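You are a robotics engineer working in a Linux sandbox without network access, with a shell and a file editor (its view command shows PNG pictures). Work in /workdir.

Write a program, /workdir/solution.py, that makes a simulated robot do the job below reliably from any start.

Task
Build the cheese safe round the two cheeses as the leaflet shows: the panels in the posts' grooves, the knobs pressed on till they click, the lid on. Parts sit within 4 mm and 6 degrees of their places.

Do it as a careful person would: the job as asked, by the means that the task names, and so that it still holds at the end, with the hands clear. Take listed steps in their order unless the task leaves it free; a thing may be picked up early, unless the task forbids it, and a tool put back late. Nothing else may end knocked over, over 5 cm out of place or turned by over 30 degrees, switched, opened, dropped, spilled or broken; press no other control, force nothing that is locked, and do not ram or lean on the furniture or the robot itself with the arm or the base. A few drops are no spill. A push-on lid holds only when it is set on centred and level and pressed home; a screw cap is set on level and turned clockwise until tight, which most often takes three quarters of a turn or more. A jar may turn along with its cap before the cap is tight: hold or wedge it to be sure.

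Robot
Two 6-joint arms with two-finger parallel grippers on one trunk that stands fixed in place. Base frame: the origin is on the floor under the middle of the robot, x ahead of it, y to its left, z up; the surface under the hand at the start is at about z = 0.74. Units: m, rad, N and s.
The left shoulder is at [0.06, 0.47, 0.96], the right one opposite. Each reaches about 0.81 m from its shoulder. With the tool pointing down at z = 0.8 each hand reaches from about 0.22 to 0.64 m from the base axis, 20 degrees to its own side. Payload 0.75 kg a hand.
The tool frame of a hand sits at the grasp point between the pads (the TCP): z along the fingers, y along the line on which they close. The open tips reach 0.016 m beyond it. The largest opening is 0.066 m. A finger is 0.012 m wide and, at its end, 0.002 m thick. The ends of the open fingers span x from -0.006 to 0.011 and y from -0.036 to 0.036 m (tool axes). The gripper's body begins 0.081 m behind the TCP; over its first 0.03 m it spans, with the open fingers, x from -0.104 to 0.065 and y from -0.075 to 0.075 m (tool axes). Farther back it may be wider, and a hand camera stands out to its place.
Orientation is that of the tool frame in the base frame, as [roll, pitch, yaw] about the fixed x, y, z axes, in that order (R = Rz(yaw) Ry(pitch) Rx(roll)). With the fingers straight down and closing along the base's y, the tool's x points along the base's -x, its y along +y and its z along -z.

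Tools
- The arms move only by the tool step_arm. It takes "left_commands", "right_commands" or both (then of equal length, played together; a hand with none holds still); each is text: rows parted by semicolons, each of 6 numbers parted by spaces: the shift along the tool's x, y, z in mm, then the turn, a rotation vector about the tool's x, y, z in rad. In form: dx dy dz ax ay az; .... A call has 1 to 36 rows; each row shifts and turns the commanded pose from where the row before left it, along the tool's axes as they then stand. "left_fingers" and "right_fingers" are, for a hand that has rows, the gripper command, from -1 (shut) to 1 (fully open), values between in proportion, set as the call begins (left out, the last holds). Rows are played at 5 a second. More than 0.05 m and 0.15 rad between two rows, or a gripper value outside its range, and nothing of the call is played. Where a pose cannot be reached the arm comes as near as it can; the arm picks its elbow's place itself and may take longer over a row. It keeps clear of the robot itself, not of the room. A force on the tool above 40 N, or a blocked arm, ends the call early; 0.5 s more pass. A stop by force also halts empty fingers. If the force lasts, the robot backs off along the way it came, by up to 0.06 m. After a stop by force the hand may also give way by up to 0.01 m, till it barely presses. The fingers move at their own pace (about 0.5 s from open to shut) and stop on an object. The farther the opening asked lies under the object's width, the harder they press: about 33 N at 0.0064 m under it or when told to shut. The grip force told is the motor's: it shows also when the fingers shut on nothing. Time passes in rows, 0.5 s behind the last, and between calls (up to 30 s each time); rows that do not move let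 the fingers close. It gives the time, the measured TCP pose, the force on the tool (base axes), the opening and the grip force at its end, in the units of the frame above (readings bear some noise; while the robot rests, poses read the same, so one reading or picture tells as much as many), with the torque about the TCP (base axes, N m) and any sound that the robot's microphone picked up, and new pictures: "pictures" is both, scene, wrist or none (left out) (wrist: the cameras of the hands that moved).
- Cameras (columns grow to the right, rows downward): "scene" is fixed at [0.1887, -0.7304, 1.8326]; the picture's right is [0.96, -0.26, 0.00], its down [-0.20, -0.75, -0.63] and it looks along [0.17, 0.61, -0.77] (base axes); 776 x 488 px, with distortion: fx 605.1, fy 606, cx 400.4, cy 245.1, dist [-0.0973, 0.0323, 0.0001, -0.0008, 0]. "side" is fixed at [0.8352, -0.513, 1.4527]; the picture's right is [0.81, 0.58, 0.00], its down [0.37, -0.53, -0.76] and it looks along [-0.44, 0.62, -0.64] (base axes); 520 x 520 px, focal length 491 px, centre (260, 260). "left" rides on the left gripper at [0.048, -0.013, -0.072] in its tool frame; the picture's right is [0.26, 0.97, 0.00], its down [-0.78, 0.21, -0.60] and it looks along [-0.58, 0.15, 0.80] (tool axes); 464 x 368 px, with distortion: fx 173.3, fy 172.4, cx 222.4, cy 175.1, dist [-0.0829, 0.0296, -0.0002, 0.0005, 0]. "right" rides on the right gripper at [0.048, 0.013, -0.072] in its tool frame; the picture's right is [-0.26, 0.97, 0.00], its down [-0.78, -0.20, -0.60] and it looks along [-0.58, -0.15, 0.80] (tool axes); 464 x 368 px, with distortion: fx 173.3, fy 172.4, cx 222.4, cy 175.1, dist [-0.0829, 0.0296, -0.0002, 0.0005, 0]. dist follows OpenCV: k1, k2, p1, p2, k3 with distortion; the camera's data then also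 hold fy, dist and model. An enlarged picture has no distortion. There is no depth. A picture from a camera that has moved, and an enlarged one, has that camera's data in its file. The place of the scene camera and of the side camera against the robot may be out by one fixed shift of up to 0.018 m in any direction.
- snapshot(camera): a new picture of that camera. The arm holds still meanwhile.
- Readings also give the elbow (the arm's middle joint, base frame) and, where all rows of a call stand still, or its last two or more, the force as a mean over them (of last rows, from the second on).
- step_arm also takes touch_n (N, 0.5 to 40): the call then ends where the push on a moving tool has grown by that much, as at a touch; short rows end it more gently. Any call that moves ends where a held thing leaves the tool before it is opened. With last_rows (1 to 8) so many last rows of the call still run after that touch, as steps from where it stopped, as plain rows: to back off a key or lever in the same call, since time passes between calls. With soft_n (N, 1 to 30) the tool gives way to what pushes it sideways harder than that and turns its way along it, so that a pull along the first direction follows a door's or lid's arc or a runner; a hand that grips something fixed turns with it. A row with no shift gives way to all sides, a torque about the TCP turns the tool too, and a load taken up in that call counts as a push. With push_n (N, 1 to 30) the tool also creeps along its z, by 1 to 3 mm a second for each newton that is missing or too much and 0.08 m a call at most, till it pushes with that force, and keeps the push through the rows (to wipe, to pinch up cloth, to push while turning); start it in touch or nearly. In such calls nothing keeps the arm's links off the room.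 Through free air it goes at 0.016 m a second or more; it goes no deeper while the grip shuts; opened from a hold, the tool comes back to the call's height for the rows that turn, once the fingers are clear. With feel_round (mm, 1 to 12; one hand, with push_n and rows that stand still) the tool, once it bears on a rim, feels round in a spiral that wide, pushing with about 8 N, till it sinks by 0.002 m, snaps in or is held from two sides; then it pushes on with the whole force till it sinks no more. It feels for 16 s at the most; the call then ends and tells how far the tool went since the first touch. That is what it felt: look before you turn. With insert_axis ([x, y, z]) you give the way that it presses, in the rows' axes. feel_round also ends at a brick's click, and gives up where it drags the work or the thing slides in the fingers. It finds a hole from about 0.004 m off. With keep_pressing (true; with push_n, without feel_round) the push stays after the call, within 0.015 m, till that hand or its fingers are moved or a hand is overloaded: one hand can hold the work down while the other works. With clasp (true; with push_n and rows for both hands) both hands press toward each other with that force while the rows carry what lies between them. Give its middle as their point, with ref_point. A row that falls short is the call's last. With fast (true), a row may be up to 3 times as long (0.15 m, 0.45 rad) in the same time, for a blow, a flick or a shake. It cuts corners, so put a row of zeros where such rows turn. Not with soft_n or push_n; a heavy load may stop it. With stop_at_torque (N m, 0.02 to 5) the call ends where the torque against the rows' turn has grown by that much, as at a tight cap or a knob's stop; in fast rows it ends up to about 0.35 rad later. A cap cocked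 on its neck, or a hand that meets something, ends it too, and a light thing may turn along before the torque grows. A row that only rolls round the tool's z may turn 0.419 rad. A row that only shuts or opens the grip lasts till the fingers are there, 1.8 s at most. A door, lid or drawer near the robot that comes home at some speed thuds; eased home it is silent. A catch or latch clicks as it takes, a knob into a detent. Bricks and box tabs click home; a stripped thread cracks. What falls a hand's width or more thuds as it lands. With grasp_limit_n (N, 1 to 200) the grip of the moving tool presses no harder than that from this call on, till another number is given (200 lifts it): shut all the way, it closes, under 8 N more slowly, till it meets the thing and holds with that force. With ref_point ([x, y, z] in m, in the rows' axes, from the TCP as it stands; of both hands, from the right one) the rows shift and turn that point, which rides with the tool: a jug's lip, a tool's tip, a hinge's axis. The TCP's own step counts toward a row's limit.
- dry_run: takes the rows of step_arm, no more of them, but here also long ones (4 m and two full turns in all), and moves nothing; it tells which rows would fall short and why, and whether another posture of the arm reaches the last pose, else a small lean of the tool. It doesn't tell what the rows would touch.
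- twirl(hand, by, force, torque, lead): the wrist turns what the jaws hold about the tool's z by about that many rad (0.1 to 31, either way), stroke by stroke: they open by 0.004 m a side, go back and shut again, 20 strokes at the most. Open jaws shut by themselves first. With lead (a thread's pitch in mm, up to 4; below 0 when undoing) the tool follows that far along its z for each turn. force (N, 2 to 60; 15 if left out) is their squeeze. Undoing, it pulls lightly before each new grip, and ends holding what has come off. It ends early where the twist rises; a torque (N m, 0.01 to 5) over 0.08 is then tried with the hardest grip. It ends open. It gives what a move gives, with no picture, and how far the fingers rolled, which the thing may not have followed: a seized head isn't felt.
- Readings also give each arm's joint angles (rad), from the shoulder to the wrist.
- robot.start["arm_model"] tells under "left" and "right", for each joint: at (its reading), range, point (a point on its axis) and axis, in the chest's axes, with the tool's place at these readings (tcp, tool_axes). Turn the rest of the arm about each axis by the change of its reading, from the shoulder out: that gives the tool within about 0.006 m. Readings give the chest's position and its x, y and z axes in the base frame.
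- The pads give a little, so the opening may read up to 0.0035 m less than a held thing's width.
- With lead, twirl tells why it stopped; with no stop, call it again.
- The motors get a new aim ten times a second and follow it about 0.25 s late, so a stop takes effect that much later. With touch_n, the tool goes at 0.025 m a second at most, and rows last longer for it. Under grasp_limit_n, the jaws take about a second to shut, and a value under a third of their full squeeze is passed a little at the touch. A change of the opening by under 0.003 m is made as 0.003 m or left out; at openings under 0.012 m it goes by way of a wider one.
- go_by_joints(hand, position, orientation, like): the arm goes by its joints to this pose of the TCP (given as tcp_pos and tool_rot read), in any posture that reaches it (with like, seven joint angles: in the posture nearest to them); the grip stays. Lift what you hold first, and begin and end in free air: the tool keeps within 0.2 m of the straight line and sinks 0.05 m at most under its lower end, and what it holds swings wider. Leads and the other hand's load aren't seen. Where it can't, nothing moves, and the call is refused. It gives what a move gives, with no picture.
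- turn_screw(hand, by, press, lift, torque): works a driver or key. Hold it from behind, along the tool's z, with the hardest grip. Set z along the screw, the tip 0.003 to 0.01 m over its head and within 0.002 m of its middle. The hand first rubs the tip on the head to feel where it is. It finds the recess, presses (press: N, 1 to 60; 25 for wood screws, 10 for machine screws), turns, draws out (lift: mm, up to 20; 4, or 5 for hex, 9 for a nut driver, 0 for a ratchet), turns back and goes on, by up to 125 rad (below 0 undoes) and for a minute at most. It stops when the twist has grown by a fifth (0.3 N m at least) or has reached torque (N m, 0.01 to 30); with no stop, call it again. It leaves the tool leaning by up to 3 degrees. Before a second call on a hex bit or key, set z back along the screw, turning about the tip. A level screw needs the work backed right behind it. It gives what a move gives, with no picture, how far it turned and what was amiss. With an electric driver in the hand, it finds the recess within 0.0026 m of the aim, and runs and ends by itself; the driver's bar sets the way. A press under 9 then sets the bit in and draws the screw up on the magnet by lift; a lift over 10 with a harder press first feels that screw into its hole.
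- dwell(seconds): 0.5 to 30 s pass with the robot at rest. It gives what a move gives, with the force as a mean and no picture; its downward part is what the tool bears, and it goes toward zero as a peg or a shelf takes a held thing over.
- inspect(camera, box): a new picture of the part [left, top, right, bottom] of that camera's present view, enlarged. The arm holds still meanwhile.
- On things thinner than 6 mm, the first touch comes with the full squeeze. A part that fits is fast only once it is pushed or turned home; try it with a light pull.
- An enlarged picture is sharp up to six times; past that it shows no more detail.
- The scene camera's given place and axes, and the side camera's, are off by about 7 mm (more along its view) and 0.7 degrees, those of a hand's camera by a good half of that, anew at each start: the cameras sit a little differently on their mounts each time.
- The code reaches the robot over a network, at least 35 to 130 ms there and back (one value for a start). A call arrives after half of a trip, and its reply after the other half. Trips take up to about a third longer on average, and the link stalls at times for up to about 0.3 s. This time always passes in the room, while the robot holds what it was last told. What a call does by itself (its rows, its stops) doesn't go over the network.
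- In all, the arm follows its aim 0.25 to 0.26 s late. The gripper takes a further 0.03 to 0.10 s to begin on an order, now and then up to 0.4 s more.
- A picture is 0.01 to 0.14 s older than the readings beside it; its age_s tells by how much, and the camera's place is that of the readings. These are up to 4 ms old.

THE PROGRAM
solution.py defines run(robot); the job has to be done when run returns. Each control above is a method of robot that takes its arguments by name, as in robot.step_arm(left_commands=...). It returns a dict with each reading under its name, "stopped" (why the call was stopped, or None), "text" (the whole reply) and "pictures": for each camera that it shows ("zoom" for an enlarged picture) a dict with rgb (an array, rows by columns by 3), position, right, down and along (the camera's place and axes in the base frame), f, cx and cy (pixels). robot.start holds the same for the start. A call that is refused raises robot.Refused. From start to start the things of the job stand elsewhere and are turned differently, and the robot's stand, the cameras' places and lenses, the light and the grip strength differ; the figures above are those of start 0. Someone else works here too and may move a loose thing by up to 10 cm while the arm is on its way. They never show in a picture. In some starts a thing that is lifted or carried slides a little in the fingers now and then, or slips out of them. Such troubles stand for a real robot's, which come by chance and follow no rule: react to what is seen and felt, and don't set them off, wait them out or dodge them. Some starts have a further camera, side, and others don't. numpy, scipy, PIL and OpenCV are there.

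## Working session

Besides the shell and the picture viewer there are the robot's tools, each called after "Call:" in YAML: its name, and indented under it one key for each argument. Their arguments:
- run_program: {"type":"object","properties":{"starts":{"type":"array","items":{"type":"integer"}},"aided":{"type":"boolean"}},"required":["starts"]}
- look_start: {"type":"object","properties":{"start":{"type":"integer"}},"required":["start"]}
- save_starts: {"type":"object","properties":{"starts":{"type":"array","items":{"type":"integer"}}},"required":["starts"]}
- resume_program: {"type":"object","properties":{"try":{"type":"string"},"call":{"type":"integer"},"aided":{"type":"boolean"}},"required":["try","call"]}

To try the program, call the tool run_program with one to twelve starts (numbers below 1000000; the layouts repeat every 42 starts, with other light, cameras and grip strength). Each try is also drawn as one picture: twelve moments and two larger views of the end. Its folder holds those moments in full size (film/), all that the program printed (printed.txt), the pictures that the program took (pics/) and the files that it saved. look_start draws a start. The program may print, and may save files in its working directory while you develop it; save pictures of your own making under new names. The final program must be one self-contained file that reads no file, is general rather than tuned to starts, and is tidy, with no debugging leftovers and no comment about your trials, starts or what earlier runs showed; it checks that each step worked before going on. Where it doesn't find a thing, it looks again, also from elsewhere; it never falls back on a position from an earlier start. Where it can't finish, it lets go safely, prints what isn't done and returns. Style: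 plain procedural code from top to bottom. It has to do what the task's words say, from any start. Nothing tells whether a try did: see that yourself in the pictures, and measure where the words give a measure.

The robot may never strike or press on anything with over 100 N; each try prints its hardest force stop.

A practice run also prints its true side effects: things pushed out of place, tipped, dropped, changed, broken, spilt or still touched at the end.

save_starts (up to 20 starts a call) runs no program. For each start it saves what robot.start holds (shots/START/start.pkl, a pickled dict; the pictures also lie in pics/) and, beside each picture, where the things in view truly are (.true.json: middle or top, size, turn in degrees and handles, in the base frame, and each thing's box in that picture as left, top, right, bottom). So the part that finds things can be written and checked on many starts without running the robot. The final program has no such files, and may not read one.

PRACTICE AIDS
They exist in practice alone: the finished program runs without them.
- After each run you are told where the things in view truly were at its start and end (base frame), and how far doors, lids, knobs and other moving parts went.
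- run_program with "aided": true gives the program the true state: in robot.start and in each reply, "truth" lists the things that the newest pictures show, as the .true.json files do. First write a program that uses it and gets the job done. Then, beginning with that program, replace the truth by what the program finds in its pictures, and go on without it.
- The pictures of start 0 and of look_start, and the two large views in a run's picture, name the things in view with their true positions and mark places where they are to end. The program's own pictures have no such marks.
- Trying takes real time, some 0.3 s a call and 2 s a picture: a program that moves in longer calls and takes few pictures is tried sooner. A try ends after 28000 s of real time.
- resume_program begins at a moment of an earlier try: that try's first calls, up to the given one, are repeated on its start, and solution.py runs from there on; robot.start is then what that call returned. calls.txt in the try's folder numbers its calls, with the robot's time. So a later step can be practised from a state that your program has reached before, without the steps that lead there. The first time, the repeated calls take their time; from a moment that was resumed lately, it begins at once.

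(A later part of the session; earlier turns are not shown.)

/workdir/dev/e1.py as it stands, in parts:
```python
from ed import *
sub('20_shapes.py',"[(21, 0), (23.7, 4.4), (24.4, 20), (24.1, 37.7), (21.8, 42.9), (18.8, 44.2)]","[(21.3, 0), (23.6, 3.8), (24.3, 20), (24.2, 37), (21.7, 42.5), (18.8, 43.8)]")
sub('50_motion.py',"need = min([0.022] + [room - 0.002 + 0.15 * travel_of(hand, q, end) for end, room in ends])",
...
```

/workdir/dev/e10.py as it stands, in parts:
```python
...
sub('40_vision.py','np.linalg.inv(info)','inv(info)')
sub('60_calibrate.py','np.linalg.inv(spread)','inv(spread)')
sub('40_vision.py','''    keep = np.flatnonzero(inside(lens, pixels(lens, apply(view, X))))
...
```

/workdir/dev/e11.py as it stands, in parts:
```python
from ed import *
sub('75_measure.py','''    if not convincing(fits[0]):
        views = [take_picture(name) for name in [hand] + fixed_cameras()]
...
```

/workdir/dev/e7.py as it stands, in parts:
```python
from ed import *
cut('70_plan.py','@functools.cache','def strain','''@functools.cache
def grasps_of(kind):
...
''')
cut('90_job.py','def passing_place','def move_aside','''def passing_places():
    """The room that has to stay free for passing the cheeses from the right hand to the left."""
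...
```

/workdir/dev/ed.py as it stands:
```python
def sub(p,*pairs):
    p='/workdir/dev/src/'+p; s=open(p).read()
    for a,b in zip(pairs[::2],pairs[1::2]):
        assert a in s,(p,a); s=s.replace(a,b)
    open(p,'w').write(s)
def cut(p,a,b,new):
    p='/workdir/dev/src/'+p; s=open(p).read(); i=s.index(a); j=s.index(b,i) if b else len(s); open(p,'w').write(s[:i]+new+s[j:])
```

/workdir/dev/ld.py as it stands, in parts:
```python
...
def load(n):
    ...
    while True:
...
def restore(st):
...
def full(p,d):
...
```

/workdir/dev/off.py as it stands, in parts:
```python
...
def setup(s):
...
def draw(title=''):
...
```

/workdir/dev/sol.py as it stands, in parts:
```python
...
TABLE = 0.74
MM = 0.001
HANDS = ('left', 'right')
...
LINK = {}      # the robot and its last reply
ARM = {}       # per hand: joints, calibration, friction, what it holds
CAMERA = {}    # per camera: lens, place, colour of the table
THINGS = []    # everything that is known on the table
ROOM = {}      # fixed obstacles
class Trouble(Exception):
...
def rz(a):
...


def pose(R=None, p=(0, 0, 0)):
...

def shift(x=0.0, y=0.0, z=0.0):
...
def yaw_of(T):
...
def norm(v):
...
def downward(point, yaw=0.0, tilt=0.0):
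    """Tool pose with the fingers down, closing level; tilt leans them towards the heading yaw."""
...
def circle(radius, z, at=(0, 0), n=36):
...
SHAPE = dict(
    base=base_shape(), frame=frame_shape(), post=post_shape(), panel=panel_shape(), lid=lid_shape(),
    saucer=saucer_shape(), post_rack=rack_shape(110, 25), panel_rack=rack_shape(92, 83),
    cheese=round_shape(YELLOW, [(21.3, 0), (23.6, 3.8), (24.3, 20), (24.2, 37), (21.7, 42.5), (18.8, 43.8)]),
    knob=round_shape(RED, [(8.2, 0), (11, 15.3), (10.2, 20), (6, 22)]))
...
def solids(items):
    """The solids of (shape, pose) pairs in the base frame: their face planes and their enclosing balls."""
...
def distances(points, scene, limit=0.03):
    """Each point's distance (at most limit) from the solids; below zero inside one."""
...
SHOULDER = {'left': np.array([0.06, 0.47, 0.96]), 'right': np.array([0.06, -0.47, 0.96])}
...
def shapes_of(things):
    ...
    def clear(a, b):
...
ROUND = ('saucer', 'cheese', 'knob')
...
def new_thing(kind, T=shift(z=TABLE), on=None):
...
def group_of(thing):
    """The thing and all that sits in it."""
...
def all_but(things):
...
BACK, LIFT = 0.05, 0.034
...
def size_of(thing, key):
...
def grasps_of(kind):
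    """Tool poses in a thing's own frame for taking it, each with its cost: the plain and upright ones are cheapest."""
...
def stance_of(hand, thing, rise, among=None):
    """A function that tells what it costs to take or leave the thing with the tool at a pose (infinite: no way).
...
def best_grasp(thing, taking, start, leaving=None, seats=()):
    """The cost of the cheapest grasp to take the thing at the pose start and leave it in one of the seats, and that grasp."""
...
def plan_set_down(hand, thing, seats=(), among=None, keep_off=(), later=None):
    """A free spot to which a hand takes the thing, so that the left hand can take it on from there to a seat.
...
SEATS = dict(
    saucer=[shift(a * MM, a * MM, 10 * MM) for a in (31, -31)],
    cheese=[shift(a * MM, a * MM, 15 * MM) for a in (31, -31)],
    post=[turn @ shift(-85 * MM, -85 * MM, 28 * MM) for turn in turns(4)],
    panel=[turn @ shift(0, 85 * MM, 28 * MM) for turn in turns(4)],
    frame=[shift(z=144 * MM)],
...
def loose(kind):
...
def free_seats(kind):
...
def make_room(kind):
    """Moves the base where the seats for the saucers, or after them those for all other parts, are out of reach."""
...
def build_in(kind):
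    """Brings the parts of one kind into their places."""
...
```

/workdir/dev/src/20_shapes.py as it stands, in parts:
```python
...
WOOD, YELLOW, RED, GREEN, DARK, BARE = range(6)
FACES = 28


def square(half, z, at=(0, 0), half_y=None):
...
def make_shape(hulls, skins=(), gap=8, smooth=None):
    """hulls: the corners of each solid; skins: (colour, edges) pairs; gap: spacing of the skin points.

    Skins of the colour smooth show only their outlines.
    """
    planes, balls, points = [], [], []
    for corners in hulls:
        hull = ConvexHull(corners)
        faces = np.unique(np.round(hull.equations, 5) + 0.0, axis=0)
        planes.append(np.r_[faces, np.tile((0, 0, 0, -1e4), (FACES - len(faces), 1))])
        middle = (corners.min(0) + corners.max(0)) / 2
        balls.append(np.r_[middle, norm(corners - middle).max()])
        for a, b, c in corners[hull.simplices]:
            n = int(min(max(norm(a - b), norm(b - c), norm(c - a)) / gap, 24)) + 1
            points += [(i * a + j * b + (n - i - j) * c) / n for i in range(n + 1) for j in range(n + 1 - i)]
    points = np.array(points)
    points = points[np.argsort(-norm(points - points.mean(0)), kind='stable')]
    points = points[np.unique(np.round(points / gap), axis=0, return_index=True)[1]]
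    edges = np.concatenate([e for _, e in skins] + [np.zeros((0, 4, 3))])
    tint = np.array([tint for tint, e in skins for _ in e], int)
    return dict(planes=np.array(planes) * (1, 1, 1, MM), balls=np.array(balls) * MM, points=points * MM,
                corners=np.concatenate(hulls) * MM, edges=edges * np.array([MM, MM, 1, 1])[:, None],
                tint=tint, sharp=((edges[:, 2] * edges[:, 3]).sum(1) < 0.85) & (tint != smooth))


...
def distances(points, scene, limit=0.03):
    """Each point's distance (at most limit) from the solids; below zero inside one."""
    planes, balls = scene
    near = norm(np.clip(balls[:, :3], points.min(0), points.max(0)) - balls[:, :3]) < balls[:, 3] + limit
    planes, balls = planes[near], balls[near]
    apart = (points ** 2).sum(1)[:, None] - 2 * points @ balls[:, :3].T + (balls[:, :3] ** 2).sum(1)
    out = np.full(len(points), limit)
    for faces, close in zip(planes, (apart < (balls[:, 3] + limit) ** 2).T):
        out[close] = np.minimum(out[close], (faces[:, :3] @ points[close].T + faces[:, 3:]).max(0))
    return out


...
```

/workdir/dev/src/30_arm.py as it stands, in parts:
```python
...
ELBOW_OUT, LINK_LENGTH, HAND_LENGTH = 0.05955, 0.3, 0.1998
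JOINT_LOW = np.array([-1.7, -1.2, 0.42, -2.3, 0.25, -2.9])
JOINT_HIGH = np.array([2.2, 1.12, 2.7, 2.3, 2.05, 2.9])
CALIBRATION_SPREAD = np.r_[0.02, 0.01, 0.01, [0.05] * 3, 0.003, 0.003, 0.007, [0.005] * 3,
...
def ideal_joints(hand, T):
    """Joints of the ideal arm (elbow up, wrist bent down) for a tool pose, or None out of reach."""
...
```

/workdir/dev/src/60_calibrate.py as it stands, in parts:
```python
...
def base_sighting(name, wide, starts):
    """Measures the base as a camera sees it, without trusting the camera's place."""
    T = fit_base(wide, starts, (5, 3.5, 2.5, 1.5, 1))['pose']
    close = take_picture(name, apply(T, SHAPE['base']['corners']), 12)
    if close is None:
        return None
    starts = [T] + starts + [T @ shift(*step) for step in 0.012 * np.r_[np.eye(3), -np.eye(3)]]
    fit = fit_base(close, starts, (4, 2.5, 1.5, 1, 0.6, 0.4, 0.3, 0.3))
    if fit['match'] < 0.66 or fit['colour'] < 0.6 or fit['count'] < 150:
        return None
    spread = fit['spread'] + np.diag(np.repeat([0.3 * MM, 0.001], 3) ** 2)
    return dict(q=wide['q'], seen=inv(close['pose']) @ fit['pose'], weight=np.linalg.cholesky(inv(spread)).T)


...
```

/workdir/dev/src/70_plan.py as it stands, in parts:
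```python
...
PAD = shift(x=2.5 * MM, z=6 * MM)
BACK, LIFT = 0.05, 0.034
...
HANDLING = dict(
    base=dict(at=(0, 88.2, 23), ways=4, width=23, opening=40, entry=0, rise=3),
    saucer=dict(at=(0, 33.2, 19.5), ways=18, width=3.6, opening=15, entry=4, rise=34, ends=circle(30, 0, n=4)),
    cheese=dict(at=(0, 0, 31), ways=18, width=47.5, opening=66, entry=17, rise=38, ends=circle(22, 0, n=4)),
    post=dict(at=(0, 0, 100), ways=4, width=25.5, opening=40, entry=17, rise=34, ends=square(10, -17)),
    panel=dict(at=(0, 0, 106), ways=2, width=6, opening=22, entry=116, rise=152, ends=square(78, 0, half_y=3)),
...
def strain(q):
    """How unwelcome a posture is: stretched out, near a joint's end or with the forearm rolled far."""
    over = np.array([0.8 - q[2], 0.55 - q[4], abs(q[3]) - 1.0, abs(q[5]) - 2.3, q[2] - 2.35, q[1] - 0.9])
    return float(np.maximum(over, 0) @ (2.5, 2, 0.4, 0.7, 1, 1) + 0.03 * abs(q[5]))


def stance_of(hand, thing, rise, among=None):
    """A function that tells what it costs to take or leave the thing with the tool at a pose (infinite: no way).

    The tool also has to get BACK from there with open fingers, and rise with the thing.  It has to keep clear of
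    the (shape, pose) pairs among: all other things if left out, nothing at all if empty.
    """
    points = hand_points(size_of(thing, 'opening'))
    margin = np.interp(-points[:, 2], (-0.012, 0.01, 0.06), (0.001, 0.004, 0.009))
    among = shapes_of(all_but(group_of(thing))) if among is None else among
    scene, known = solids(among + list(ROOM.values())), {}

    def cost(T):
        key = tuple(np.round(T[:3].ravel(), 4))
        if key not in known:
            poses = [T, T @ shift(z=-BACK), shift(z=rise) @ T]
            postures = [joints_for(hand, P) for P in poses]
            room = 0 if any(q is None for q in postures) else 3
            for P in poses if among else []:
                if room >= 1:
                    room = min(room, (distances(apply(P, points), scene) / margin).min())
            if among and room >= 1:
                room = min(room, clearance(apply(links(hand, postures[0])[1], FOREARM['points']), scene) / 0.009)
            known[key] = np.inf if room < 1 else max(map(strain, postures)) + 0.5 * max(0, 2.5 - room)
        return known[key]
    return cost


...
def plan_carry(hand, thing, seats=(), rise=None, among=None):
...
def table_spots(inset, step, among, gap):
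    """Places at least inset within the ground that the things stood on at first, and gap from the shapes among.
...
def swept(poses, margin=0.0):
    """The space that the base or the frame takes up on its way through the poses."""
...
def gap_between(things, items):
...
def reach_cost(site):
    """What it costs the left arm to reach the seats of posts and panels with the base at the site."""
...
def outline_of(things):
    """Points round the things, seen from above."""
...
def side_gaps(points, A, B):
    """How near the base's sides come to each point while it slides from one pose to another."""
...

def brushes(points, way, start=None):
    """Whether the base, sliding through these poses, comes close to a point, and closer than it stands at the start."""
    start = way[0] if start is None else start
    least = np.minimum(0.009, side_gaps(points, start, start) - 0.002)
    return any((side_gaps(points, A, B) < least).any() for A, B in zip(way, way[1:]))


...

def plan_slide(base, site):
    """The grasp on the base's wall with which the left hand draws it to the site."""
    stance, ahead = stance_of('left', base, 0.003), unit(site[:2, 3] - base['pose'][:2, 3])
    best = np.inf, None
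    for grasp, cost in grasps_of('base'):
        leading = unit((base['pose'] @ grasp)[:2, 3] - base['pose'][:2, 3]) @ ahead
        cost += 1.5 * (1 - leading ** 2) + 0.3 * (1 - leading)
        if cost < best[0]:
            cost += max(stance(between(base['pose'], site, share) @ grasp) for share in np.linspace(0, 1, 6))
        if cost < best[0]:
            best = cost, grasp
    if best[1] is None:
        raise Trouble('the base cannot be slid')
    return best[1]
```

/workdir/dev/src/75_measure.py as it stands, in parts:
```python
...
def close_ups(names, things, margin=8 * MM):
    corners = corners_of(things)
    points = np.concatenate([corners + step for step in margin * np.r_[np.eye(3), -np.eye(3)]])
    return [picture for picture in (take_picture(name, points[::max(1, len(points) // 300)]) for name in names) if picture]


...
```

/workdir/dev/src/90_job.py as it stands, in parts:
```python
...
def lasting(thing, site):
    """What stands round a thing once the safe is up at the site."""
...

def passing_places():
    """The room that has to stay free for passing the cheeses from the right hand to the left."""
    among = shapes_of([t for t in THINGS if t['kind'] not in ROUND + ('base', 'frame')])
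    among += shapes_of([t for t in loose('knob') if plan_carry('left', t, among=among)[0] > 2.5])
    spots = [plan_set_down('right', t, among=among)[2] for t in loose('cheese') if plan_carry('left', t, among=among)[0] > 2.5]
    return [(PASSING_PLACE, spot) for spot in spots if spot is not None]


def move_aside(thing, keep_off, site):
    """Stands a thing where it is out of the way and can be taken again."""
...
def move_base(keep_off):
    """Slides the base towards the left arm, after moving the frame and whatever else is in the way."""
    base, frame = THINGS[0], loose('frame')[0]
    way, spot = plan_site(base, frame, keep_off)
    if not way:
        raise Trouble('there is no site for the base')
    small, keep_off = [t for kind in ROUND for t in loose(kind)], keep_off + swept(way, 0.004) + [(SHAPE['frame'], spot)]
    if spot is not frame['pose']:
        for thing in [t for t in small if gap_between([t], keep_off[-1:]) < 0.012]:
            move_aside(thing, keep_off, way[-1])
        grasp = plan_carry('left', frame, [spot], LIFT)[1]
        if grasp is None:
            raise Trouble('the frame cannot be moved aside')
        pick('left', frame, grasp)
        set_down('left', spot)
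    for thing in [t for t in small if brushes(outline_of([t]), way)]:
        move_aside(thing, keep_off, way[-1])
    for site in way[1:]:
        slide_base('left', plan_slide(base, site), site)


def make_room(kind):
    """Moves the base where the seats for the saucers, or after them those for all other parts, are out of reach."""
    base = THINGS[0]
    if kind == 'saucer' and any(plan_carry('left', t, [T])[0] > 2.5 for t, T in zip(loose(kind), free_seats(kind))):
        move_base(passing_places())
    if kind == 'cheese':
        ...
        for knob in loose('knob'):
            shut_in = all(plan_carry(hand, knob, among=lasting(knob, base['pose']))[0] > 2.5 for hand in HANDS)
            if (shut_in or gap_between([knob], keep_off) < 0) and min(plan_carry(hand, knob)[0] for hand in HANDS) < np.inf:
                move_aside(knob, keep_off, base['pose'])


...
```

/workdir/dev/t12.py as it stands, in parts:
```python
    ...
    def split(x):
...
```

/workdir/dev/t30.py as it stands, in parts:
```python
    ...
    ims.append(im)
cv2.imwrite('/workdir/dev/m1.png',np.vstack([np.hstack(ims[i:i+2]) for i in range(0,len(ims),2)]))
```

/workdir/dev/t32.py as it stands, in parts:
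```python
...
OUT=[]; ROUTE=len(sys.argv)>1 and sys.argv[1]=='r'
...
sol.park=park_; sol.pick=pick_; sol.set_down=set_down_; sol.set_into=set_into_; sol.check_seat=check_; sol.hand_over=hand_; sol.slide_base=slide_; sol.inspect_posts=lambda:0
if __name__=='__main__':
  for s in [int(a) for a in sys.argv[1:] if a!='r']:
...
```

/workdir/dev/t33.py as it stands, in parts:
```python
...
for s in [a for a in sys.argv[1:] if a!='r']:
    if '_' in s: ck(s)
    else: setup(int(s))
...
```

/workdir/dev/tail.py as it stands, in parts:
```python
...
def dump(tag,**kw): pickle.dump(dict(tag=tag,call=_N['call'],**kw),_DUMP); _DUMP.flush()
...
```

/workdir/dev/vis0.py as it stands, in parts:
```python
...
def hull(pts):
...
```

```bash
cd /workdir/dev && cat > e12.py <<'E'
from ed import *
sub('70_plan.py',"(0.001, 0.004, 0.009))","(0.001, 0.003, 0.005))",
"room = 0 if any(q is None for q in postures) else 3","room = 0 if any(q is None for q in postures) else 4",
"FOREARM['points']), scene) / 0.009)","FOREARM['points']), scene) / 0.006)",
"known[key] = np.inf if room < 1 else max(map(strain, postures)) + 0.5 * max(0, 2.5 - room)",
"known[key] = np.inf if room < 1 else max(map(strain, postures)) + np.interp(room, (1, 1.7, 4), (1.4, 0.7, 0))")
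cut('70_plan.py','def brushes(','def plan_slide','''def brushes(points, way, gap=0.009, start=None):
    """Whether the base, sliding through these poses, comes within gap of a point, and closer than it stands at the start."""
    start = way[0] if start is None else start
    least = np.minimum(gap, side_gaps(points, start, start) - 0.002)
    return any((side_gaps(points, A, B) < least).any() for A, B in zip(way, way[1:]))


def taking_cost(thing, among=None):
    return min(plan_carry(hand, thing, among=among)[0] for hand in HANDS)


def plan_site(base, frame, keep_off, gap):
    """How the base slides, gap clear of what stays, to where the left arm reaches it best.

    Where no site is within reach at one go, the base goes as far left as it can, to make room for the frame.
    Gives the cost, the poses that the base passes and the frame's spot meanwhile.
    """
    small = [t for t in THINGS if t['on'] is None and t['kind'] in ROUND]
    movable = [t for t in small if plan_carry('left', t)[0] < 3]
    shut_in = [t for t in small if taking_cost(t) > 3]
    staying = [t for t in all_but(movable + [base, frame]) if t['on'] is None]
    rack, start, border = next(t for t in THINGS if t['kind'] == 'post_rack'), base['pose'], outline_of(staying)
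    square = (yaw_of(inv(start) @ rack['pose']) + np.pi / 4) % (np.pi / 2) - np.pi / 4
    rotations = [rz(yaw_of(start) + turn) for turn in (0, square)]
    distance = lambda T: norm(T[:2, 3] - SHOULDER['left'][:2])
    outside = lambda T: (LINK['ground'] @ np.r_[T[:2, 3], 1]).max()
    chores = lambda blocks: sum(1.0 if t['kind'] == 'saucer' else 0.4 for t in movable if blocks(t))

    def places(inset, step, least):
        options = [pose(R, spot) for spot in table_spots(inset, step, shapes_of(staying) + keep_off, 0.1)[0] for R in rotations]
        return [T for T in options if side_gaps(border, T, T).min() > least]

    def site_cost(T):
        cost = reach_cost(T) if distance(T) < 0.58 else 6
        return cost + 2 * norm(T[:2, 3] - start[:2, 3]) if cost < 6 else 14 - 20 * min(T[1, 3] - LINK['middle'], 0.24) + 3 * distance(T)

    spots = [(15 * max(0, outside(T) + 0.05) + distance(T) + chores(lambda t: gap_between([t], [(SHAPE['frame'], T)]) < 0.012), T)
             for T in places(-0.03, 0.02, gap + 0.009) if distance(T) < 0.66]
    spots = sorted(spots + [(0, frame['pose'])], key=lambda entry: entry[0])
    sites = [(site_cost(T), T) for T in places(0.03, 0.015, gap + 0.007) if T[1, 3] > LINK['middle'] + 0.14 and distance(T) < 0.64]
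    stops = [T for T in places(0.03, 0.007, gap) if not brushes(border, [start, T], gap)]
    best = np.inf, [], frame['pose']
    for cost, site in sorted(sites, key=lambda entry: entry[0]):
        if cost > best[0]:
            break
        length = lambda T: norm(T[:2, 3] - start[:2, 3]) + norm(T[:2, 3] - site[:2, 3])
        ways = [[start, site]] + [[start, stop, site] for stop in sorted(stops, key=length)[:600]]
        way = next((way for way in ways if not brushes(border, way[-2:], gap, start)), None)
        if way:
            cost += 0.3 * len(way) + chores(lambda t: brushes(outline_of([t]), way))
            for thing in shut_in:
                among = shapes_of(all_but([thing, frame] + group_of(base))) + [(SHAPE['base'], site)]
                cost += min(8, max(0, taking_cost(thing, among) - 1.5))
            taken = swept(way)
            for effort, spot in spots:
                if cost + effort < best[0] and gap_between([new_thing('frame', spot)], taken) > gap + 0.016:
                    best = cost + effort, way, spot
    return best


''')
sub('90_job.py',"""    way, spot = plan_site(base, frame, keep_off)
    if not way:""","""    cost, way, spot = plan_site(base, frame, keep_off, 0.009)
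    if cost > 7:
        cost, way, spot = min((cost - 1, way, spot), plan_site(base, frame, keep_off, 0.002), key=lambda plan: plan[0])
    if not way:""",
"""    for thing in [t for t in small if brushes(outline_of([t]), way)]:
        move_aside(thing, keep_off, way[-1])
""","""    for thing in small:
        if (brushes(outline_of([thing]), way) or shut_in(thing, way[-1])) and taking_cost(thing) < 3:
            move_aside(thing, keep_off, way[-1])
""",
"""            shut_in = all(plan_carry(hand, knob, among=lasting(knob, base['pose']))[0] > 2.5 for hand in HANDS)
            if (shut_in or gap_between([knob], keep_off) < 0) and min(plan_carry(hand, knob)[0] for hand in HANDS) < np.inf:
""","""            if (shut_in(knob, base['pose']) or gap_between([knob], keep_off) < 0) and taking_cost(knob) < np.inf:
""",
"""def passing_places""","""def shut_in(thing, site):
    return thing['kind'] == 'knob' and taking_cost(thing, lasting(thing, site)) > 2.5


def passing_places""")
E
python e12.py && python build.py x_a.py && python - <<'E'
s=open('/workdir/dev/t33.py').read()
s=s.replace("if '_' in s: ck(s)","if '_' in s: ck(s.split(':')[0],int(s.split(':')[1]) if ':' in s else None)")
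open('/workdir/dev/t33.py','w').write(s)
E
ls ../runs/015_start0/ck* ../runs/015_start2/ck*| xargs -n1 basename | tr '\n' ' '; (timeout 550 python t33.py 015_start5:123 1 17 > a.txt 2>&1 &) ; timeout 550 python t32.py 15 25 19 0 > b.txt 2>&1; sleep 5; cat a.txt b.txt
```

```text
2019 lines
ck125.pkl ck144.pkl ck169.pkl ck184.pkl ck211.pkl ck122.pkl ck137.pkl ck157.pkl ck172.pkl ck295.pkl 15 Lsa17 Lsa22 Lfr0>T slide0(0.51,0.12) slide0(0.52,0.31) Lkn0>T Rch0>T Lch0 Rch0>T Lch0 Lpo0 Lpo0 Lpo0 Lpo15(0.3) Rpa55>H15 Rpa55>H15 Rpa55>H15 Lpa30(1.0) Lfr0 Lkn0 Lkn0 Lkn0 FAIL no way to bring a knob into place 76s
25 Lsa17 Lsa22(0.2) Lkn0>T Lfr0>T slide0(0.53,0.15) slide0(0.50,0.28) Lkn0>T Rch0>T Lch0 Rch15>T Lch0 Lpo0 Lpo0 Lpo0 Lpo15(0.3) Rpa55>H15 Rpa55>H15 Rpa55>H15 Lpa42(1.1) Lfr0 Lkn0 Lkn15 Lkn15 FAIL no way to bring a knob into place 64s
19 Lsa45(0.5) Lsa22(1.5) Lfr0>T slide15(0.55,0.23) slide0(0.55,0.23) Lkn0>T Lkn15>T Lkn22>T Rch0>T Lch15 Rch0>T Lch15 Lpo0 Lpo0 Lpo15 Lpo30 Rpa55>H15 Rpa65>H0 Rpa55>H15 FAIL no way to bring a panel into place 75s
0 Lsa17 Lsa17 Lfr0>T slide0(0.51,0.17) slide0(0.52,0.32) Lkn0>T Lkn0>T Rch15>T Lch0 Rch15>T Lch0 Lpo0 Lpo0 Lpo0 Lpo15(0.3) Lpa22 Lpa22 Rpa55>H15 Lpa30(1.3) Lfr0 Lkn0 Lkn0 Lkn15 Lkn42 Rli30>T Lli0 34s
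```

```bash
cd /workdir/dev && sleep 30; cat a.txt; pgrep -fa t33
```

```text
5796 timeout 550 python t33.py 015_start5:123 1 17
```

```bash
cd /workdir/dev && cat > t42.py <<'E'
from off import *
import json
for s in range(40):
    setup(s); out=[]
    for t in THINGS:
        D=[norm((t['pose'][:3,3]-SHOULDER[h])[:2]) for h in HANDS]
        if t['kind'] in ROUND+('lid',) and min(D)>0.66: out.append('%s(%.3f,%.3f) D %.3f %.3f'%(t['kind'],*t['pose'][:2,3],*D))
    if out: print(s,out)
E
python t42.py; cat a.txt; cat mkstates.py | head -40
```

```text
1 ['lid(0.590,-0.057) D 0.747 0.672']
2 ['knob(0.665,0.167) D 0.676 0.879']
5 ['knob(0.627,0.109) D 0.672 0.810']
6 ['cheese(0.701,-0.246) D 0.961 0.679']
7 ['lid(0.580,-0.028) D 0.720 0.682']
8 ['lid(0.633,-0.102) D 0.810 0.681']
9 ['lid(0.591,-0.046) D 0.740 0.680']
10 ['lid(0.581,-0.023) D 0.717 0.686']
13 ['knob(0.578,-0.022) D 0.714 0.684']
15 ['lid(0.688,-0.255) D 0.959 0.664', 'knob(0.623,-0.011) D 0.740 0.726']
16 ['knob(0.625,0.095) D 0.678 0.799']
17 ['cheese(0.579,-0.038) D 0.726 0.675']
20 ['lid(0.591,-0.006) D 0.713 0.705']
25 ['knob(0.625,0.008) D 0.730 0.740']
30 ['lid(0.625,-0.051) D 0.769 0.703']
32 ['knob(0.672,0.140) D 0.696 0.864']
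33 ['lid(0.696,-0.191) D 0.917 0.695']
34 ['lid(0.612,-0.095) D 0.790 0.667', 'knob(0.620,0.053) D 0.699 0.766']
37 ['lid(0.594,-0.071) D 0.760 0.667']
39 ['lid(0.618,-0.034) D 0.752 0.708', 'knob(0.675,0.215) D 0.666 0.921']
015_start5:123 Lsa17 Lsa22 Lfr0>T Lkn42>T Lkn15>T slide0(0.46,0.14) slide0(0.47,0.25) Lkn47>T Rch0>T Lch0 Rch15>T Lch0 Lpo0 Lpo0 Lpo0 Lpo15 Rpa55>H15 Rpa55>H15 Rpa55>H15 Lpa30(0.6) Lfr0 Lkn0 Lkn0 Lkn0 Rkn0>T Lkn15 Rli15>T Lli0
1 Lsa17 Lsa17 Lfr0>T Lkn15>T slide0(0.47,0.37) Lkn0>T FAIL no way to bring a cheese into place
   [ 0.32 -0.24] ['inf', '0.0']   [ 0.44 -0.2 ] ['inf', '0.0']
17 Lsa17 Lsa22 Lfr0>T Lkn30>T Lkn30>T slide0(0.53,0.37) Rch22>T Lch0 FAIL no way to bring a cheese into place
   [ 0.58 -0.04] ['inf', 'inf']
from ld import *
import json
def make(s):
    st=pickle.load(open(f'/workdir/shots/{s}/start.pkl','rb')); T={}
    for c in st['pictures']:
        for t in json.load(open(f'/workdir/shots/{s}/pics/000_{c}.true.json'))['things']: T[(t['name'],tuple(t['centre']))]=t
    get=lambda n:[t for t in T.values() if n in t['name']]
    P=lambda t,z=0:pose(rz(np.radians(t['yaw'])),(*t['centre'][:2],TABLE+z)); th=[]
    for k,n in (('base','base'),('frame','frame'),('lid',' lid'),('saucer','saucer'),('cheese','hard cheese'),('knob','knob')): th+=[new_thing(k,P(t)) for t in get(n)]
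    for k,z in (('post',.022),('panel',.005)):
        L=get(k); c=np.array([t['centre'][:2] for t in L])
        if len(L)<4: print(s,'few',k,len(L))
        d=c[c[:,1].argmax()]-c[c[:,1].argmin()]; yaw=np.arctan2(d[1],d[0]) if k=='post' else np.radians(L[0]['yaw'])
        r=new_thing(k+'_rack',pose(rz(yaw),(*c.mean(0),TABLE))); th+=[r]+[new_thing(k,P(t,z),r) for t in L]
    for c in ('scene','side','left','right'):
        p=st['pictures'][c]; pic=dict(name=c,rgb=p['rgb'],lens=lens_of(p),pose=place_of(p),robot=[]); CAMERA[c]={}; note_table_colour(pic)
        for sc,pl in search(cuts_of([new_thing('knob')]),[pic],(.24,-.35,.68,.5),[0],8,.02):
            K=[t for t in th if t['kind']=='knob']
            if sc>.3 and len(K)<4 and footprint_gap(shapes_of(th),pl[None,:2,3],.01)[0]>(0.012 if c=='scene' else .025): th.append(new_thing('knob',pl@shift(z=TABLE)))
    return th
S={s:make(s) for s in range(40)}; print([len(v) for v in S.values()]); pickle.dump(S,open('states/layouts.pkl','wb'))
```

```bash
cd /workdir/dev && cat > t33.py <<'E'
from t32 import *
P=lambda X:np.c_[(0.75-X[:,1])*530,(0.8-X[:,0])*530].astype(np.int32)
def save(n): pickle.dump(copy.deepcopy(dict(ARM=ARM,CAMERA=CAMERA,THINGS=THINGS,ROOM=ROOM,LINK=LINK)),open('/workdir/dev/states/%s.pkl'%n,'wb'))
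def back(n): st=pickle.load(open('/workdir/dev/states/%s.pkl'%n,'rb')); restore(st); LINK.update(st['LINK'])
def show(names):
    ims=[]
    for n in names:
        back(n); im=draw(n); ims.append(im)
        for p in P(table_spots(0.0,0.01,[],-1)[0]): im[p[1],p[0]]=(150,150,150)
        for h,c in (('left',(255,150,150)),('right',(255,150,255))):
            for r in (0.52,0.66): cv2.circle(im,(int((0.75-SHOULDER[h][1])*530),int((0.8-SHOULDER[h][0])*530)),int(r*530),c,1)
    while len(ims)%3: ims.append(ims[-1]*0)
    cv2.imwrite('/workdir/dev/m1.png',np.vstack([np.hstack(ims[i:i+3]) for i in range(0,len(ims),3)]))
if __name__=='__main__':
  for s in [a for a in sys.argv[1:] if a!='r']:
    if '_' in s: ck(s.split(':')[0],int(s.split(':')[1]) if ':' in s else None)
    else: setup(int(s))
    OUT.clear(); t0=time.time()
    for h in HANDS: ARM[h].update(held=None,grip=None,width=0.066)
    try:
        for k in SEATS:
            if loose(k): sol.make_room(k); sol.build_in(k)
    except Trouble as e: OUT.append('FAIL %s'%e); save('f'+s.split(':')[0])
    print(s,' '.join(OUT).replace('(0.0)','').replace('(0.1)',''),'%.0fs'%(time.time()-t0),flush=True)
E
(timeout 550 python t33.py 1 17 015_start2:122 > a.txt 2>&1 &) ; timeout 550 python t33.py 15 25 19 > b.txt 2>&1; sleep 20; cat a.txt; python -c "
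from t33 import *
show(['f1','f17','f15','f25','f19'])"
```

```text
1 Lsa17 Lsa17 Lfr0>T Lkn15>T slide0(0.47,0.37) Lkn0>T FAIL no way to bring a cheese into place 41s
17 Lsa17 Lsa22 Lfr0>T Lkn30>T Lkn30>T slide0(0.53,0.37) Rch22>T Lch0 FAIL no way to bring a cheese into place 171s
015_start2:122 Lsa17 Lsa17 Lfr0>T slide0(0.51,0.27) slide0(0.50,0.37) Lkn0>T FAIL no way to bring a cheese into place 27s
```

View /workdir/dev/m1.png

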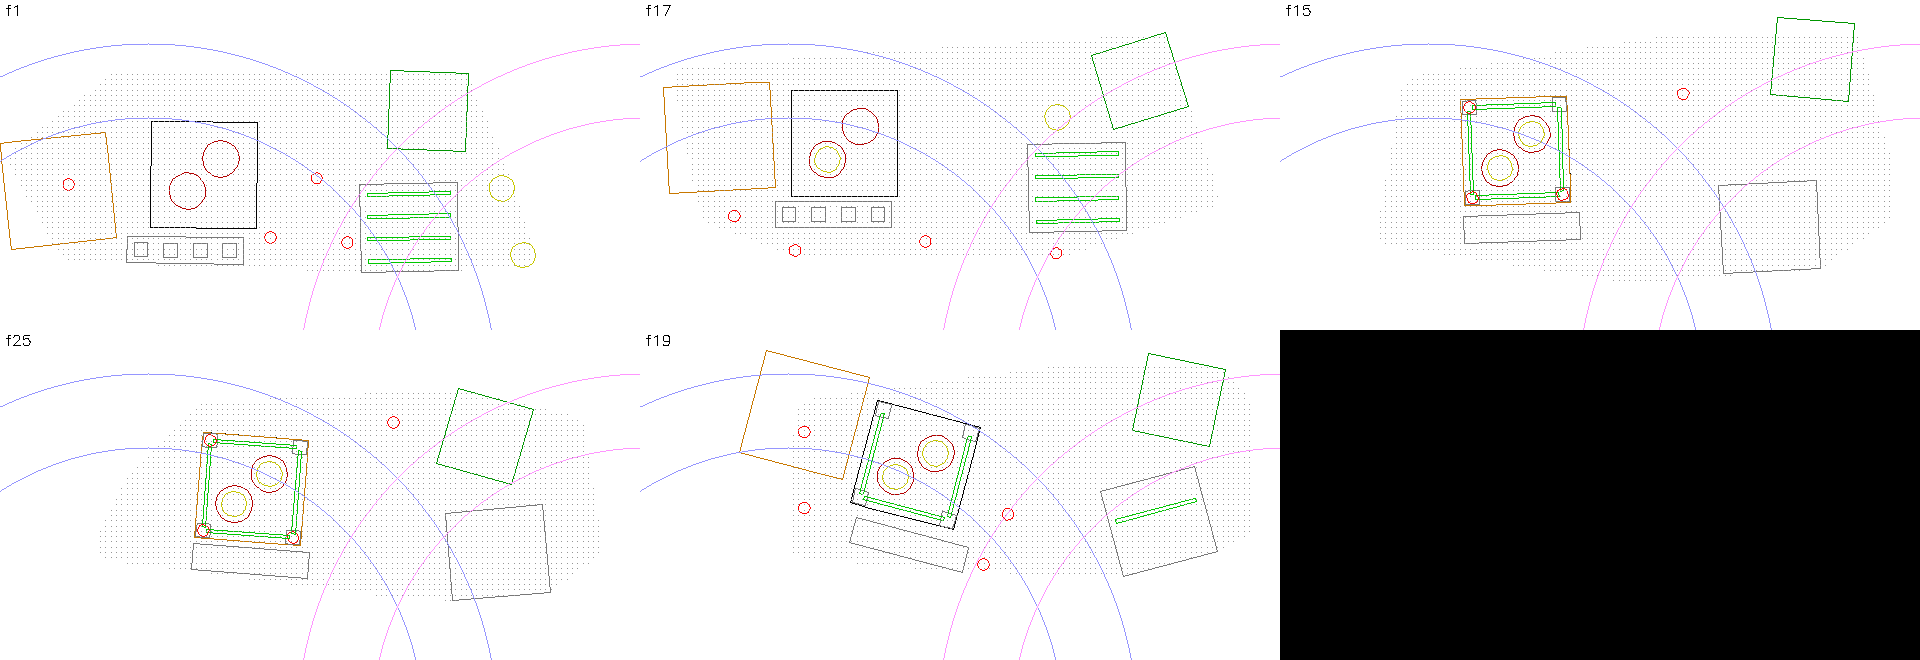

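```bash
cd /workdir/dev && cat > t43.py <<'E'
from t33 import *
for n in ('f1','f015_start2'):
    back(n); t=loose('cheese')[0]; among=shapes_of(all_but([t])); r=stance_of('right',t,LIFT); l=stance_of('left',t,LIFT)
    print(n,[np.round(x['pose'][:2,3],3) for x in THINGS if x['kind'] in('knob','panel_rack','base','cheese')])
    ys=np.arange(0.26,-0.02,-0.02); print('      ',' '.join('%4.2f'%y for y in ys))
    for x in (0.34,0.32,0.30,0.28,0.26):
        print(x,'%s'%' '.join(('%4.1f'%best_grasp(t,r,shift(x,y,TABLE))[0]) for y in ys),' hull',['%.0f'%(1000*(LINK['ground']@np.r_[x,y,1]).max()) for y in (0.2,0.1)])
for n in ('f15','f25','f17'):
    back(n); t=loose('knob' if n!='f17' else 'cheese')[0]; print(n,t['pose'][:2,3])
    for h in HANDS:
        c,g=plan_carry(h,t); c2,g2=plan_carry(h,t,among=[]); print('  ',h,c,g is not None and tl(g),c2,g2 is not None and tl(g2))
E
python t43.py
```

```text
f1 [array([0.47, 0.36]), array([ 0.32, -0.24]), array([ 0.44, -0.2 ]), array([0.45, 0.62]), array([ 0.37, -0.02]), array([0.46, 0.15]), array([0.34, 0.1 ]), array([0.35, 0.24])]
       0.26 0.24 0.22 0.20 0.18 0.16 0.14 0.12 0.10 0.08 0.06 0.04 0.02 0.00 -0.02
0.34  inf  inf  inf  inf  inf  inf  inf  inf  inf  inf  inf  inf  inf  inf  inf  hull ['-49', '-52']
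0.32  inf  inf  inf  inf  inf  inf  inf  inf  inf  inf  inf  inf  inf  inf  inf  hull ['-29', '-32']
0.3  inf  inf  inf  inf  2.2  inf  inf  inf  inf  inf  inf  inf  inf  inf  inf  hull ['-9', '-12']
0.28  inf  inf  inf  2.4  1.6  1.1  1.4  inf  inf  2.0  1.5  inf  inf  inf  inf  hull ['11', '8']
0.26  inf  inf  inf  inf  inf  inf  inf  inf  inf  1.0  1.1  1.1  1.1  1.1  1.1  hull ['31', '27']
f015_start2 [array([0.5 , 0.36]), array([ 0.4 , -0.07]), array([ 0.51, -0.29]), array([ 0.44, -0.25]), array([0.65, 0.21]), array([0.46, 0.15]), array([0.3 , 0.23]), array([0.33, 0.07])]
       0.26 0.24 0.22 0.20 0.18 0.16 0.14 0.12 0.10 0.08 0.06 0.04 0.02 0.00 -0.02
0.34  inf  inf  inf  1.9  1.1  0.6  0.6  0.6  0.9  1.6  1.5  inf  inf  inf  inf  hull ['-52', '-42']
0.32  inf  inf  inf  1.3  1.0  0.6  0.5  0.4  0.6  0.8  0.8  1.0  0.8  1.1  inf  hull ['-32', '-22']
0.3  inf  inf  inf  1.4  0.8  0.6  0.5  0.3  0.2  0.6  0.3  0.5  0.3  0.5  0.5  hull ['-12', '-2']
0.28  inf  inf  2.6  1.6  1.0  0.6  0.6  0.3  0.4  0.3  0.1  0.3  0.3  0.3  0.3  hull ['8', '17']
0.26  inf  inf  inf  1.7  1.4  1.1  0.6  0.8  0.3  0.2  0.1  0.1  0.4  0.4  0.4  hull ['28', '37']
f15 [ 0.62 -0.01]
   left inf False inf False
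   right inf False inf False
f25 [0.62 0.01]
   left inf False inf False
   right inf False inf False
f17 [ 0.58 -0.04]
   left inf False inf False
   right inf False 0.6126093596898254 30
```

```bash
cd /workdir/dev && python - <<'E'
import pickle
st=pickle.load(open('/workdir/shots/0/start.pkl','rb'))
m=st['arm_model']['left']
print([ (j.get('range')) for j in (m['joints'] if isinstance(m,dict) and 'joints' in m else m)])
E
cat > t43.py <<'E'
from t33 import *
back('f015_start2')
for t in loose('cheese'):
    print([plan_carry(h,t)[0] for h in HANDS])
    l=stance_of('left',t,LIFT); last=stance_of('left',t,size_of(t,'rise'))
    print([ '%.1f/%.1f'%(best_grasp(t,l,shift(x,y,TABLE))[0],best_grasp(t,l,shift(x,y,TABLE),last,free_seats('cheese'))[0]) for x,y in((0.32,0.14),(0.34,0.16),(0.33,0.13))])
    print(plan_set_down('right',t,free_seats('cheese'))[0],plan_set_down('right',t)[0])
print([x['kind'] for x in THINGS if x['on'] is THINGS[0]],free_seats('cheese')[0][:3,3],ARM['left']['cal'][:6],ARM['right']['cal'][:6])
E
python t43.py
```

```text
[inf, np.float64(0.0004223078562939661)]
['0.0/0.0', '0.0/0.0', '0.0/0.0']
inf inf
[inf, np.float64(0.01304398690744735)]
['0.0/0.0', '0.0/0.0', '0.0/0.0']
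inf inf
['saucer', 'saucer'] [0.46 0.39 0.76] [ 0.   -0.   -0.01 -0.06  0.02 -0.03] [ 0.03 -0.01 -0.   -0.02  0.04  0.03]Traceback (most recent call last):
  File "<stdin>", line 4, in <module>
AttributeError: 'str' object has no attribute 'get'
```

```bash
cd /workdir/dev && python - <<'E'
import pickle
st=pickle.load(open('/workdir/shots/0/start.pkl','rb'))
m=st['arm_model']['left']
print(str(m)[:900])
E
cat > t43.py <<'E'
from t33 import *
back('f015_start2')
for t in loose('cheese'):
    r=stance_of('right',t,LIFT)
    T=shift(0.32,0.14,TABLE)
    a=[(tl(g)*1,g[0,2]>0) for g,c in grasps_of('cheese') if r(t['pose']@g)<np.inf]
    print(t['pose'],sorted(set(tl(g) for g,c in grasps_of('cheese') if r(t['pose']@g)<np.inf)),sorted(set(tl(g) for g,c in grasps_of('cheese') if r(T@g)<np.inf)))
    print(best_grasp(t,r,t['pose'],r,[T])[0])
E
python t43.py
```

```text
{'at': [0.38223, 0.28519, 0.0, 1.43518, -0.00052, 1.43449, 0.37978], 'range': [[-3.05433, 3.05433], [-1.81514, 1.22173], [0.0, 0.0], [0.03491, 3.10669], [-3.05433, 3.05433], [-1.8326, 2.19911], [-3.05433, 3.05433]], 'point': [[0.06, 0.47, -0.0481], [0.06, 0.47, 0.0], [0.06, 0.47, 0.0], [0.1913, 0.4172, 0.2711], [0.3748, 0.3434, 0.2414], [0.4666, 0.3065, 0.2265], [0.4653, 0.3071, 0.1217]], 'axis': [[0.0, 0.0, -1.0], [0.3731, 0.9278, 0.0], [0.0, 0.0, 0.0], [0.3731, 0.9278, 0.0], [-0.9175, 0.3689, 0.1489], [0.3732, 0.9278, 0.0006], [0.012, -0.0055, 0.9999]], 'slides': [False, False, False, False, False, False, False], 'tcp': [0.4642, 0.3076, 0.0267], 'tool_axes': [[-0.9999, 0.0017, 0.0112], [0.0018, 1.0, 0.0054], [-0.0112, 0.0055, -0.9999]]}
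[[ 1.    0.   -0.    0.51]
 [-0.    1.   -0.   -0.29]
 [ 0.    0.    1.    0.74]
 [ 0.    0.    0.    1.  ]] ['0', '15', '22', '30', '36', '42', '47', '52', '60', '8'] ['22', '30', '36', '42']
0.5846421764409461
[[ 1.   -0.   -0.    0.44]
 [ 0.    1.   -0.   -0.25]
 [ 0.    0.    1.    0.74]
 [ 0.    0.    0.    1.  ]] ['0', '15', '22', '30', '36', '42', '47', '52', '8'] ['22', '30', '36', '42']
0.6664285147436824
```

```bash
cd /workdir/dev && cat > t43.py <<'E'
from t33 import *
back('f015_start2')
t=loose('cheese')[0]; among=shapes_of(all_but([t]))
spots,room=table_spots(-0.003,0.012,among,0.034); print(len(spots), [(np.round(s[:2],3).tolist(),round(r,3)) for s,r in zip(spots,room) if norm(s[:2]-(0.32,0.14))<0.02])
seen=[]
f=sol.best_grasp
def g(*a):
    r=f(*a)
    if len(a)>3: seen.append((a[2][:2,3].round(3).tolist(),[x[:2,3].round(3).tolist() for x in a[4]],round(r[0],1)))
    return r
sol.best_grasp=g
print(sol.plan_set_down('right',t)[0],len(seen),seen[:3],[s for s in seen if s[2]<99][:10])
E
python t43.py
```

```text
247 []
inf 9 [([0.514, -0.288], [[0.536, 0.068]], inf), ([0.514, -0.288], [[0.524, 0.056]], inf), ([0.514, -0.288], [[0.548, 0.056]], inf)] [([0.514, -0.288], [[0.38, -0.196]], np.float64(0.6)), ([0.514, -0.288], [[0.356, -0.196]], np.float64(0.4)), ([0.514, -0.288], [[0.368, -0.208]], np.float64(0.6))]
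```

```bash
cd /workdir/dev && cat > t43.py <<'E'
from t33 import *
back('f015_start2')
p=np.array([[0.32,0.14,0.746]])
print([(x['kind'],round(distances(p,solids(shapes_of([x])),0.094)[0],3)) for x in THINGS if distances(p,solids(shapes_of([x])),0.094)[0]<0.09])
print(len(table_spots(-0.003,0.012,[],0.034)[0]))
for x in THINGS: 
    n=len(table_spots(-0.003,0.012,shapes_of([x]),0.034)[0]); print(x['kind'],n,end='; ')
E
python t43.py
```

```text
[('knob', np.float64(0.022)), ('knob', np.float64(0.015))]
2275
base 1777; frame 1969; lid 2005; panel_rack 1912; panel 2156; panel 2161; panel 2160; panel 2179; post_rack 2063; post 2223; post 2214; post 2213; post 2215; saucer 2158; saucer 2159; cheese 2211; cheese 2193; knob 2117; knob 2042; knob 2146; knob 2118; 
```

```bash
cd /workdir/dev && cat > e13.py <<'E'
from ed import *
sub('20_shapes.py',"""        faces = np.unique(np.round(hull.equations, 5) + 0.0, axis=0)
""","""        box = np.c_[BOX_SIDES, -(corners @ BOX_SIDES.T).max(0)]
        faces = np.unique(np.round(np.r_[hull.equations, box], 5) + 0.0, axis=0)
""","FACES = 28\n","FACES = 28\nBOX_SIDES = np.r_[np.eye(3), -np.eye(3)]\n",
"""    apart = (points ** 2).sum(1)[:, None] - 2 * points @ balls[:, :3].T + (balls[:, :3] ** 2).sum(1)
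    out = np.full(len(points), limit)
    for faces, close in zip(planes, (apart < (balls[:, 3] + limit) ** 2).T):
        out[close] = np.minimum(out[close], (faces[:, :3] @ points[close].T + faces[:, 3:]).max(0))
""","""    apart = (balls[:, :3] ** 2).sum(1)[:, None] - 2 * balls[:, :3] @ points.T + (points ** 2).sum(1)
    out = np.full(len(points), limit)
    for faces, beyond in zip(planes, np.sqrt(np.abs(apart)) - balls[:, 3:]):
        close = beyond < out
        out[close] = np.clip((faces[:, :3] @ points[close].T + faces[:, 3:]).max(0), beyond[close], out[close])
""")
sub('60_calibrate.py',"for step in 0.012 * np.r_[np.eye(3), -np.eye(3)]]","for step in 0.012 * BOX_SIDES]")
sub('75_measure.py',"margin * np.r_[np.eye(3), -np.eye(3)]","margin * BOX_SIDES")
sub('30_arm.py',"-2.3, 0.25, -2.9]","-2.3, 0.15, -2.9]","[2.2, 1.12, 2.7,","[2.2, 1.18, 2.7,")
sub('70_plan.py',"""    over = np.array([0.8 - q[2], 0.55 - q[4], abs(q[3]) - 1.0, abs(q[5]) - 2.3, q[2] - 2.35, q[1] - 0.9])
    return float(np.maximum(over, 0) @ (2.5, 2, 0.4, 0.7, 1, 1) + 0.03 * abs(q[5]))""",
"""    over = np.array([0.8 - q[2], 0.55 - q[4], abs(q[3]) - 1.0, abs(q[5]) - 2.3, q[2] - 2.35, q[1] - 0.9])
    return float(np.maximum(over, 0) @ (2.5, 2, 0.4, 0.7, 1, 1) + 0.03 * abs(q[5]))""")
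E
python e13.py && python build.py x_a.py && cat > t43.py <<'E'
from t33 import *
for n in ('f15','f25','f17'):
    back(n); t=loose('knob' if n!='f17' else 'cheese')[0]; print(n,t['pose'][:2,3])
    for h in HANDS:
        c,g=plan_carry(h,t); c2,g2=plan_carry(h,t,among=[]); print('  ',h,c,g is not None and tl(g),c2,g2 is not None and tl(g2))
        D=t['pose'][:3,3]-SHOULDER[h]
        for tilt in (30,36,42,47,52):
            T=t['pose']@shift(z=HANDLING[t['kind']]['at'][2]*MM)@downward((0,0,0),np.arctan2(D[1],D[0]),np.radians(tilt))@inv(PAD)
            q=ideal_joints(h,T); q2=ideal_joints(h,T@shift(z=-BACK)); print('      ',tilt,None if q is None else q[[1,2,4]],None if q2 is None else q2[[1,2,4]])
E
python t43.py
```

```text
2022 lines
f15 [ 0.62 -0.01]
   left inf False inf False
       30 None None
       36 None None
       42 None None
       47 None None
       52 None None
   right inf False 3.560601903662916 60
       30 None None
       36 None None
       42 None None
       47 None None
       52 None None
f25 [0.62 0.01]
   left inf False inf False
       30 None [1.28 0.32 1.01]
       36 None [1.09 0.76 0.66]
       42 [1.28 0.55 0.57] [1.02 0.97 0.42]
       47 [1.22 0.73 0.38] [0.98 1.1  0.24]
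       52 [1.19 0.84 0.2 ] [0.97 1.19 0.07]
   right inf False inf False
       30 None None
       36 None [1.15 0.63 0.73]
       42 None [1.06 0.88 0.47]
       47 [1.29 0.59 0.45] [1.02 1.02 0.28]
       52 [1.24 0.73 0.26] [1.   1.13 0.11]
f17 [ 0.58 -0.04]
   left inf False 1.8897949525705409 52
       30 None [1.2  0.43 0.98]
       36 None [1.04 0.8  0.67]
       42 [1.22 0.63 0.56] [0.97 1.   0.44]
       47 [1.16 0.79 0.37] [0.94 1.13 0.26]
       52 [1.13 0.9  0.21] [0.92 1.23 0.09]
   right inf False 0.6126093596898254 30
       30 [1.07 0.84 0.71] [0.89 1.06 0.67]
       36 [1.01 1.01 0.5 ] [0.83 1.23 0.46]
       42 [0.98 1.13 0.3 ] [0.79 1.36 0.26]
       47 [0.96 1.22 0.15] [0.78 1.45 0.1 ]
       52 [0.95 1.28 0.04] [0.78 1.53 0.08]
```

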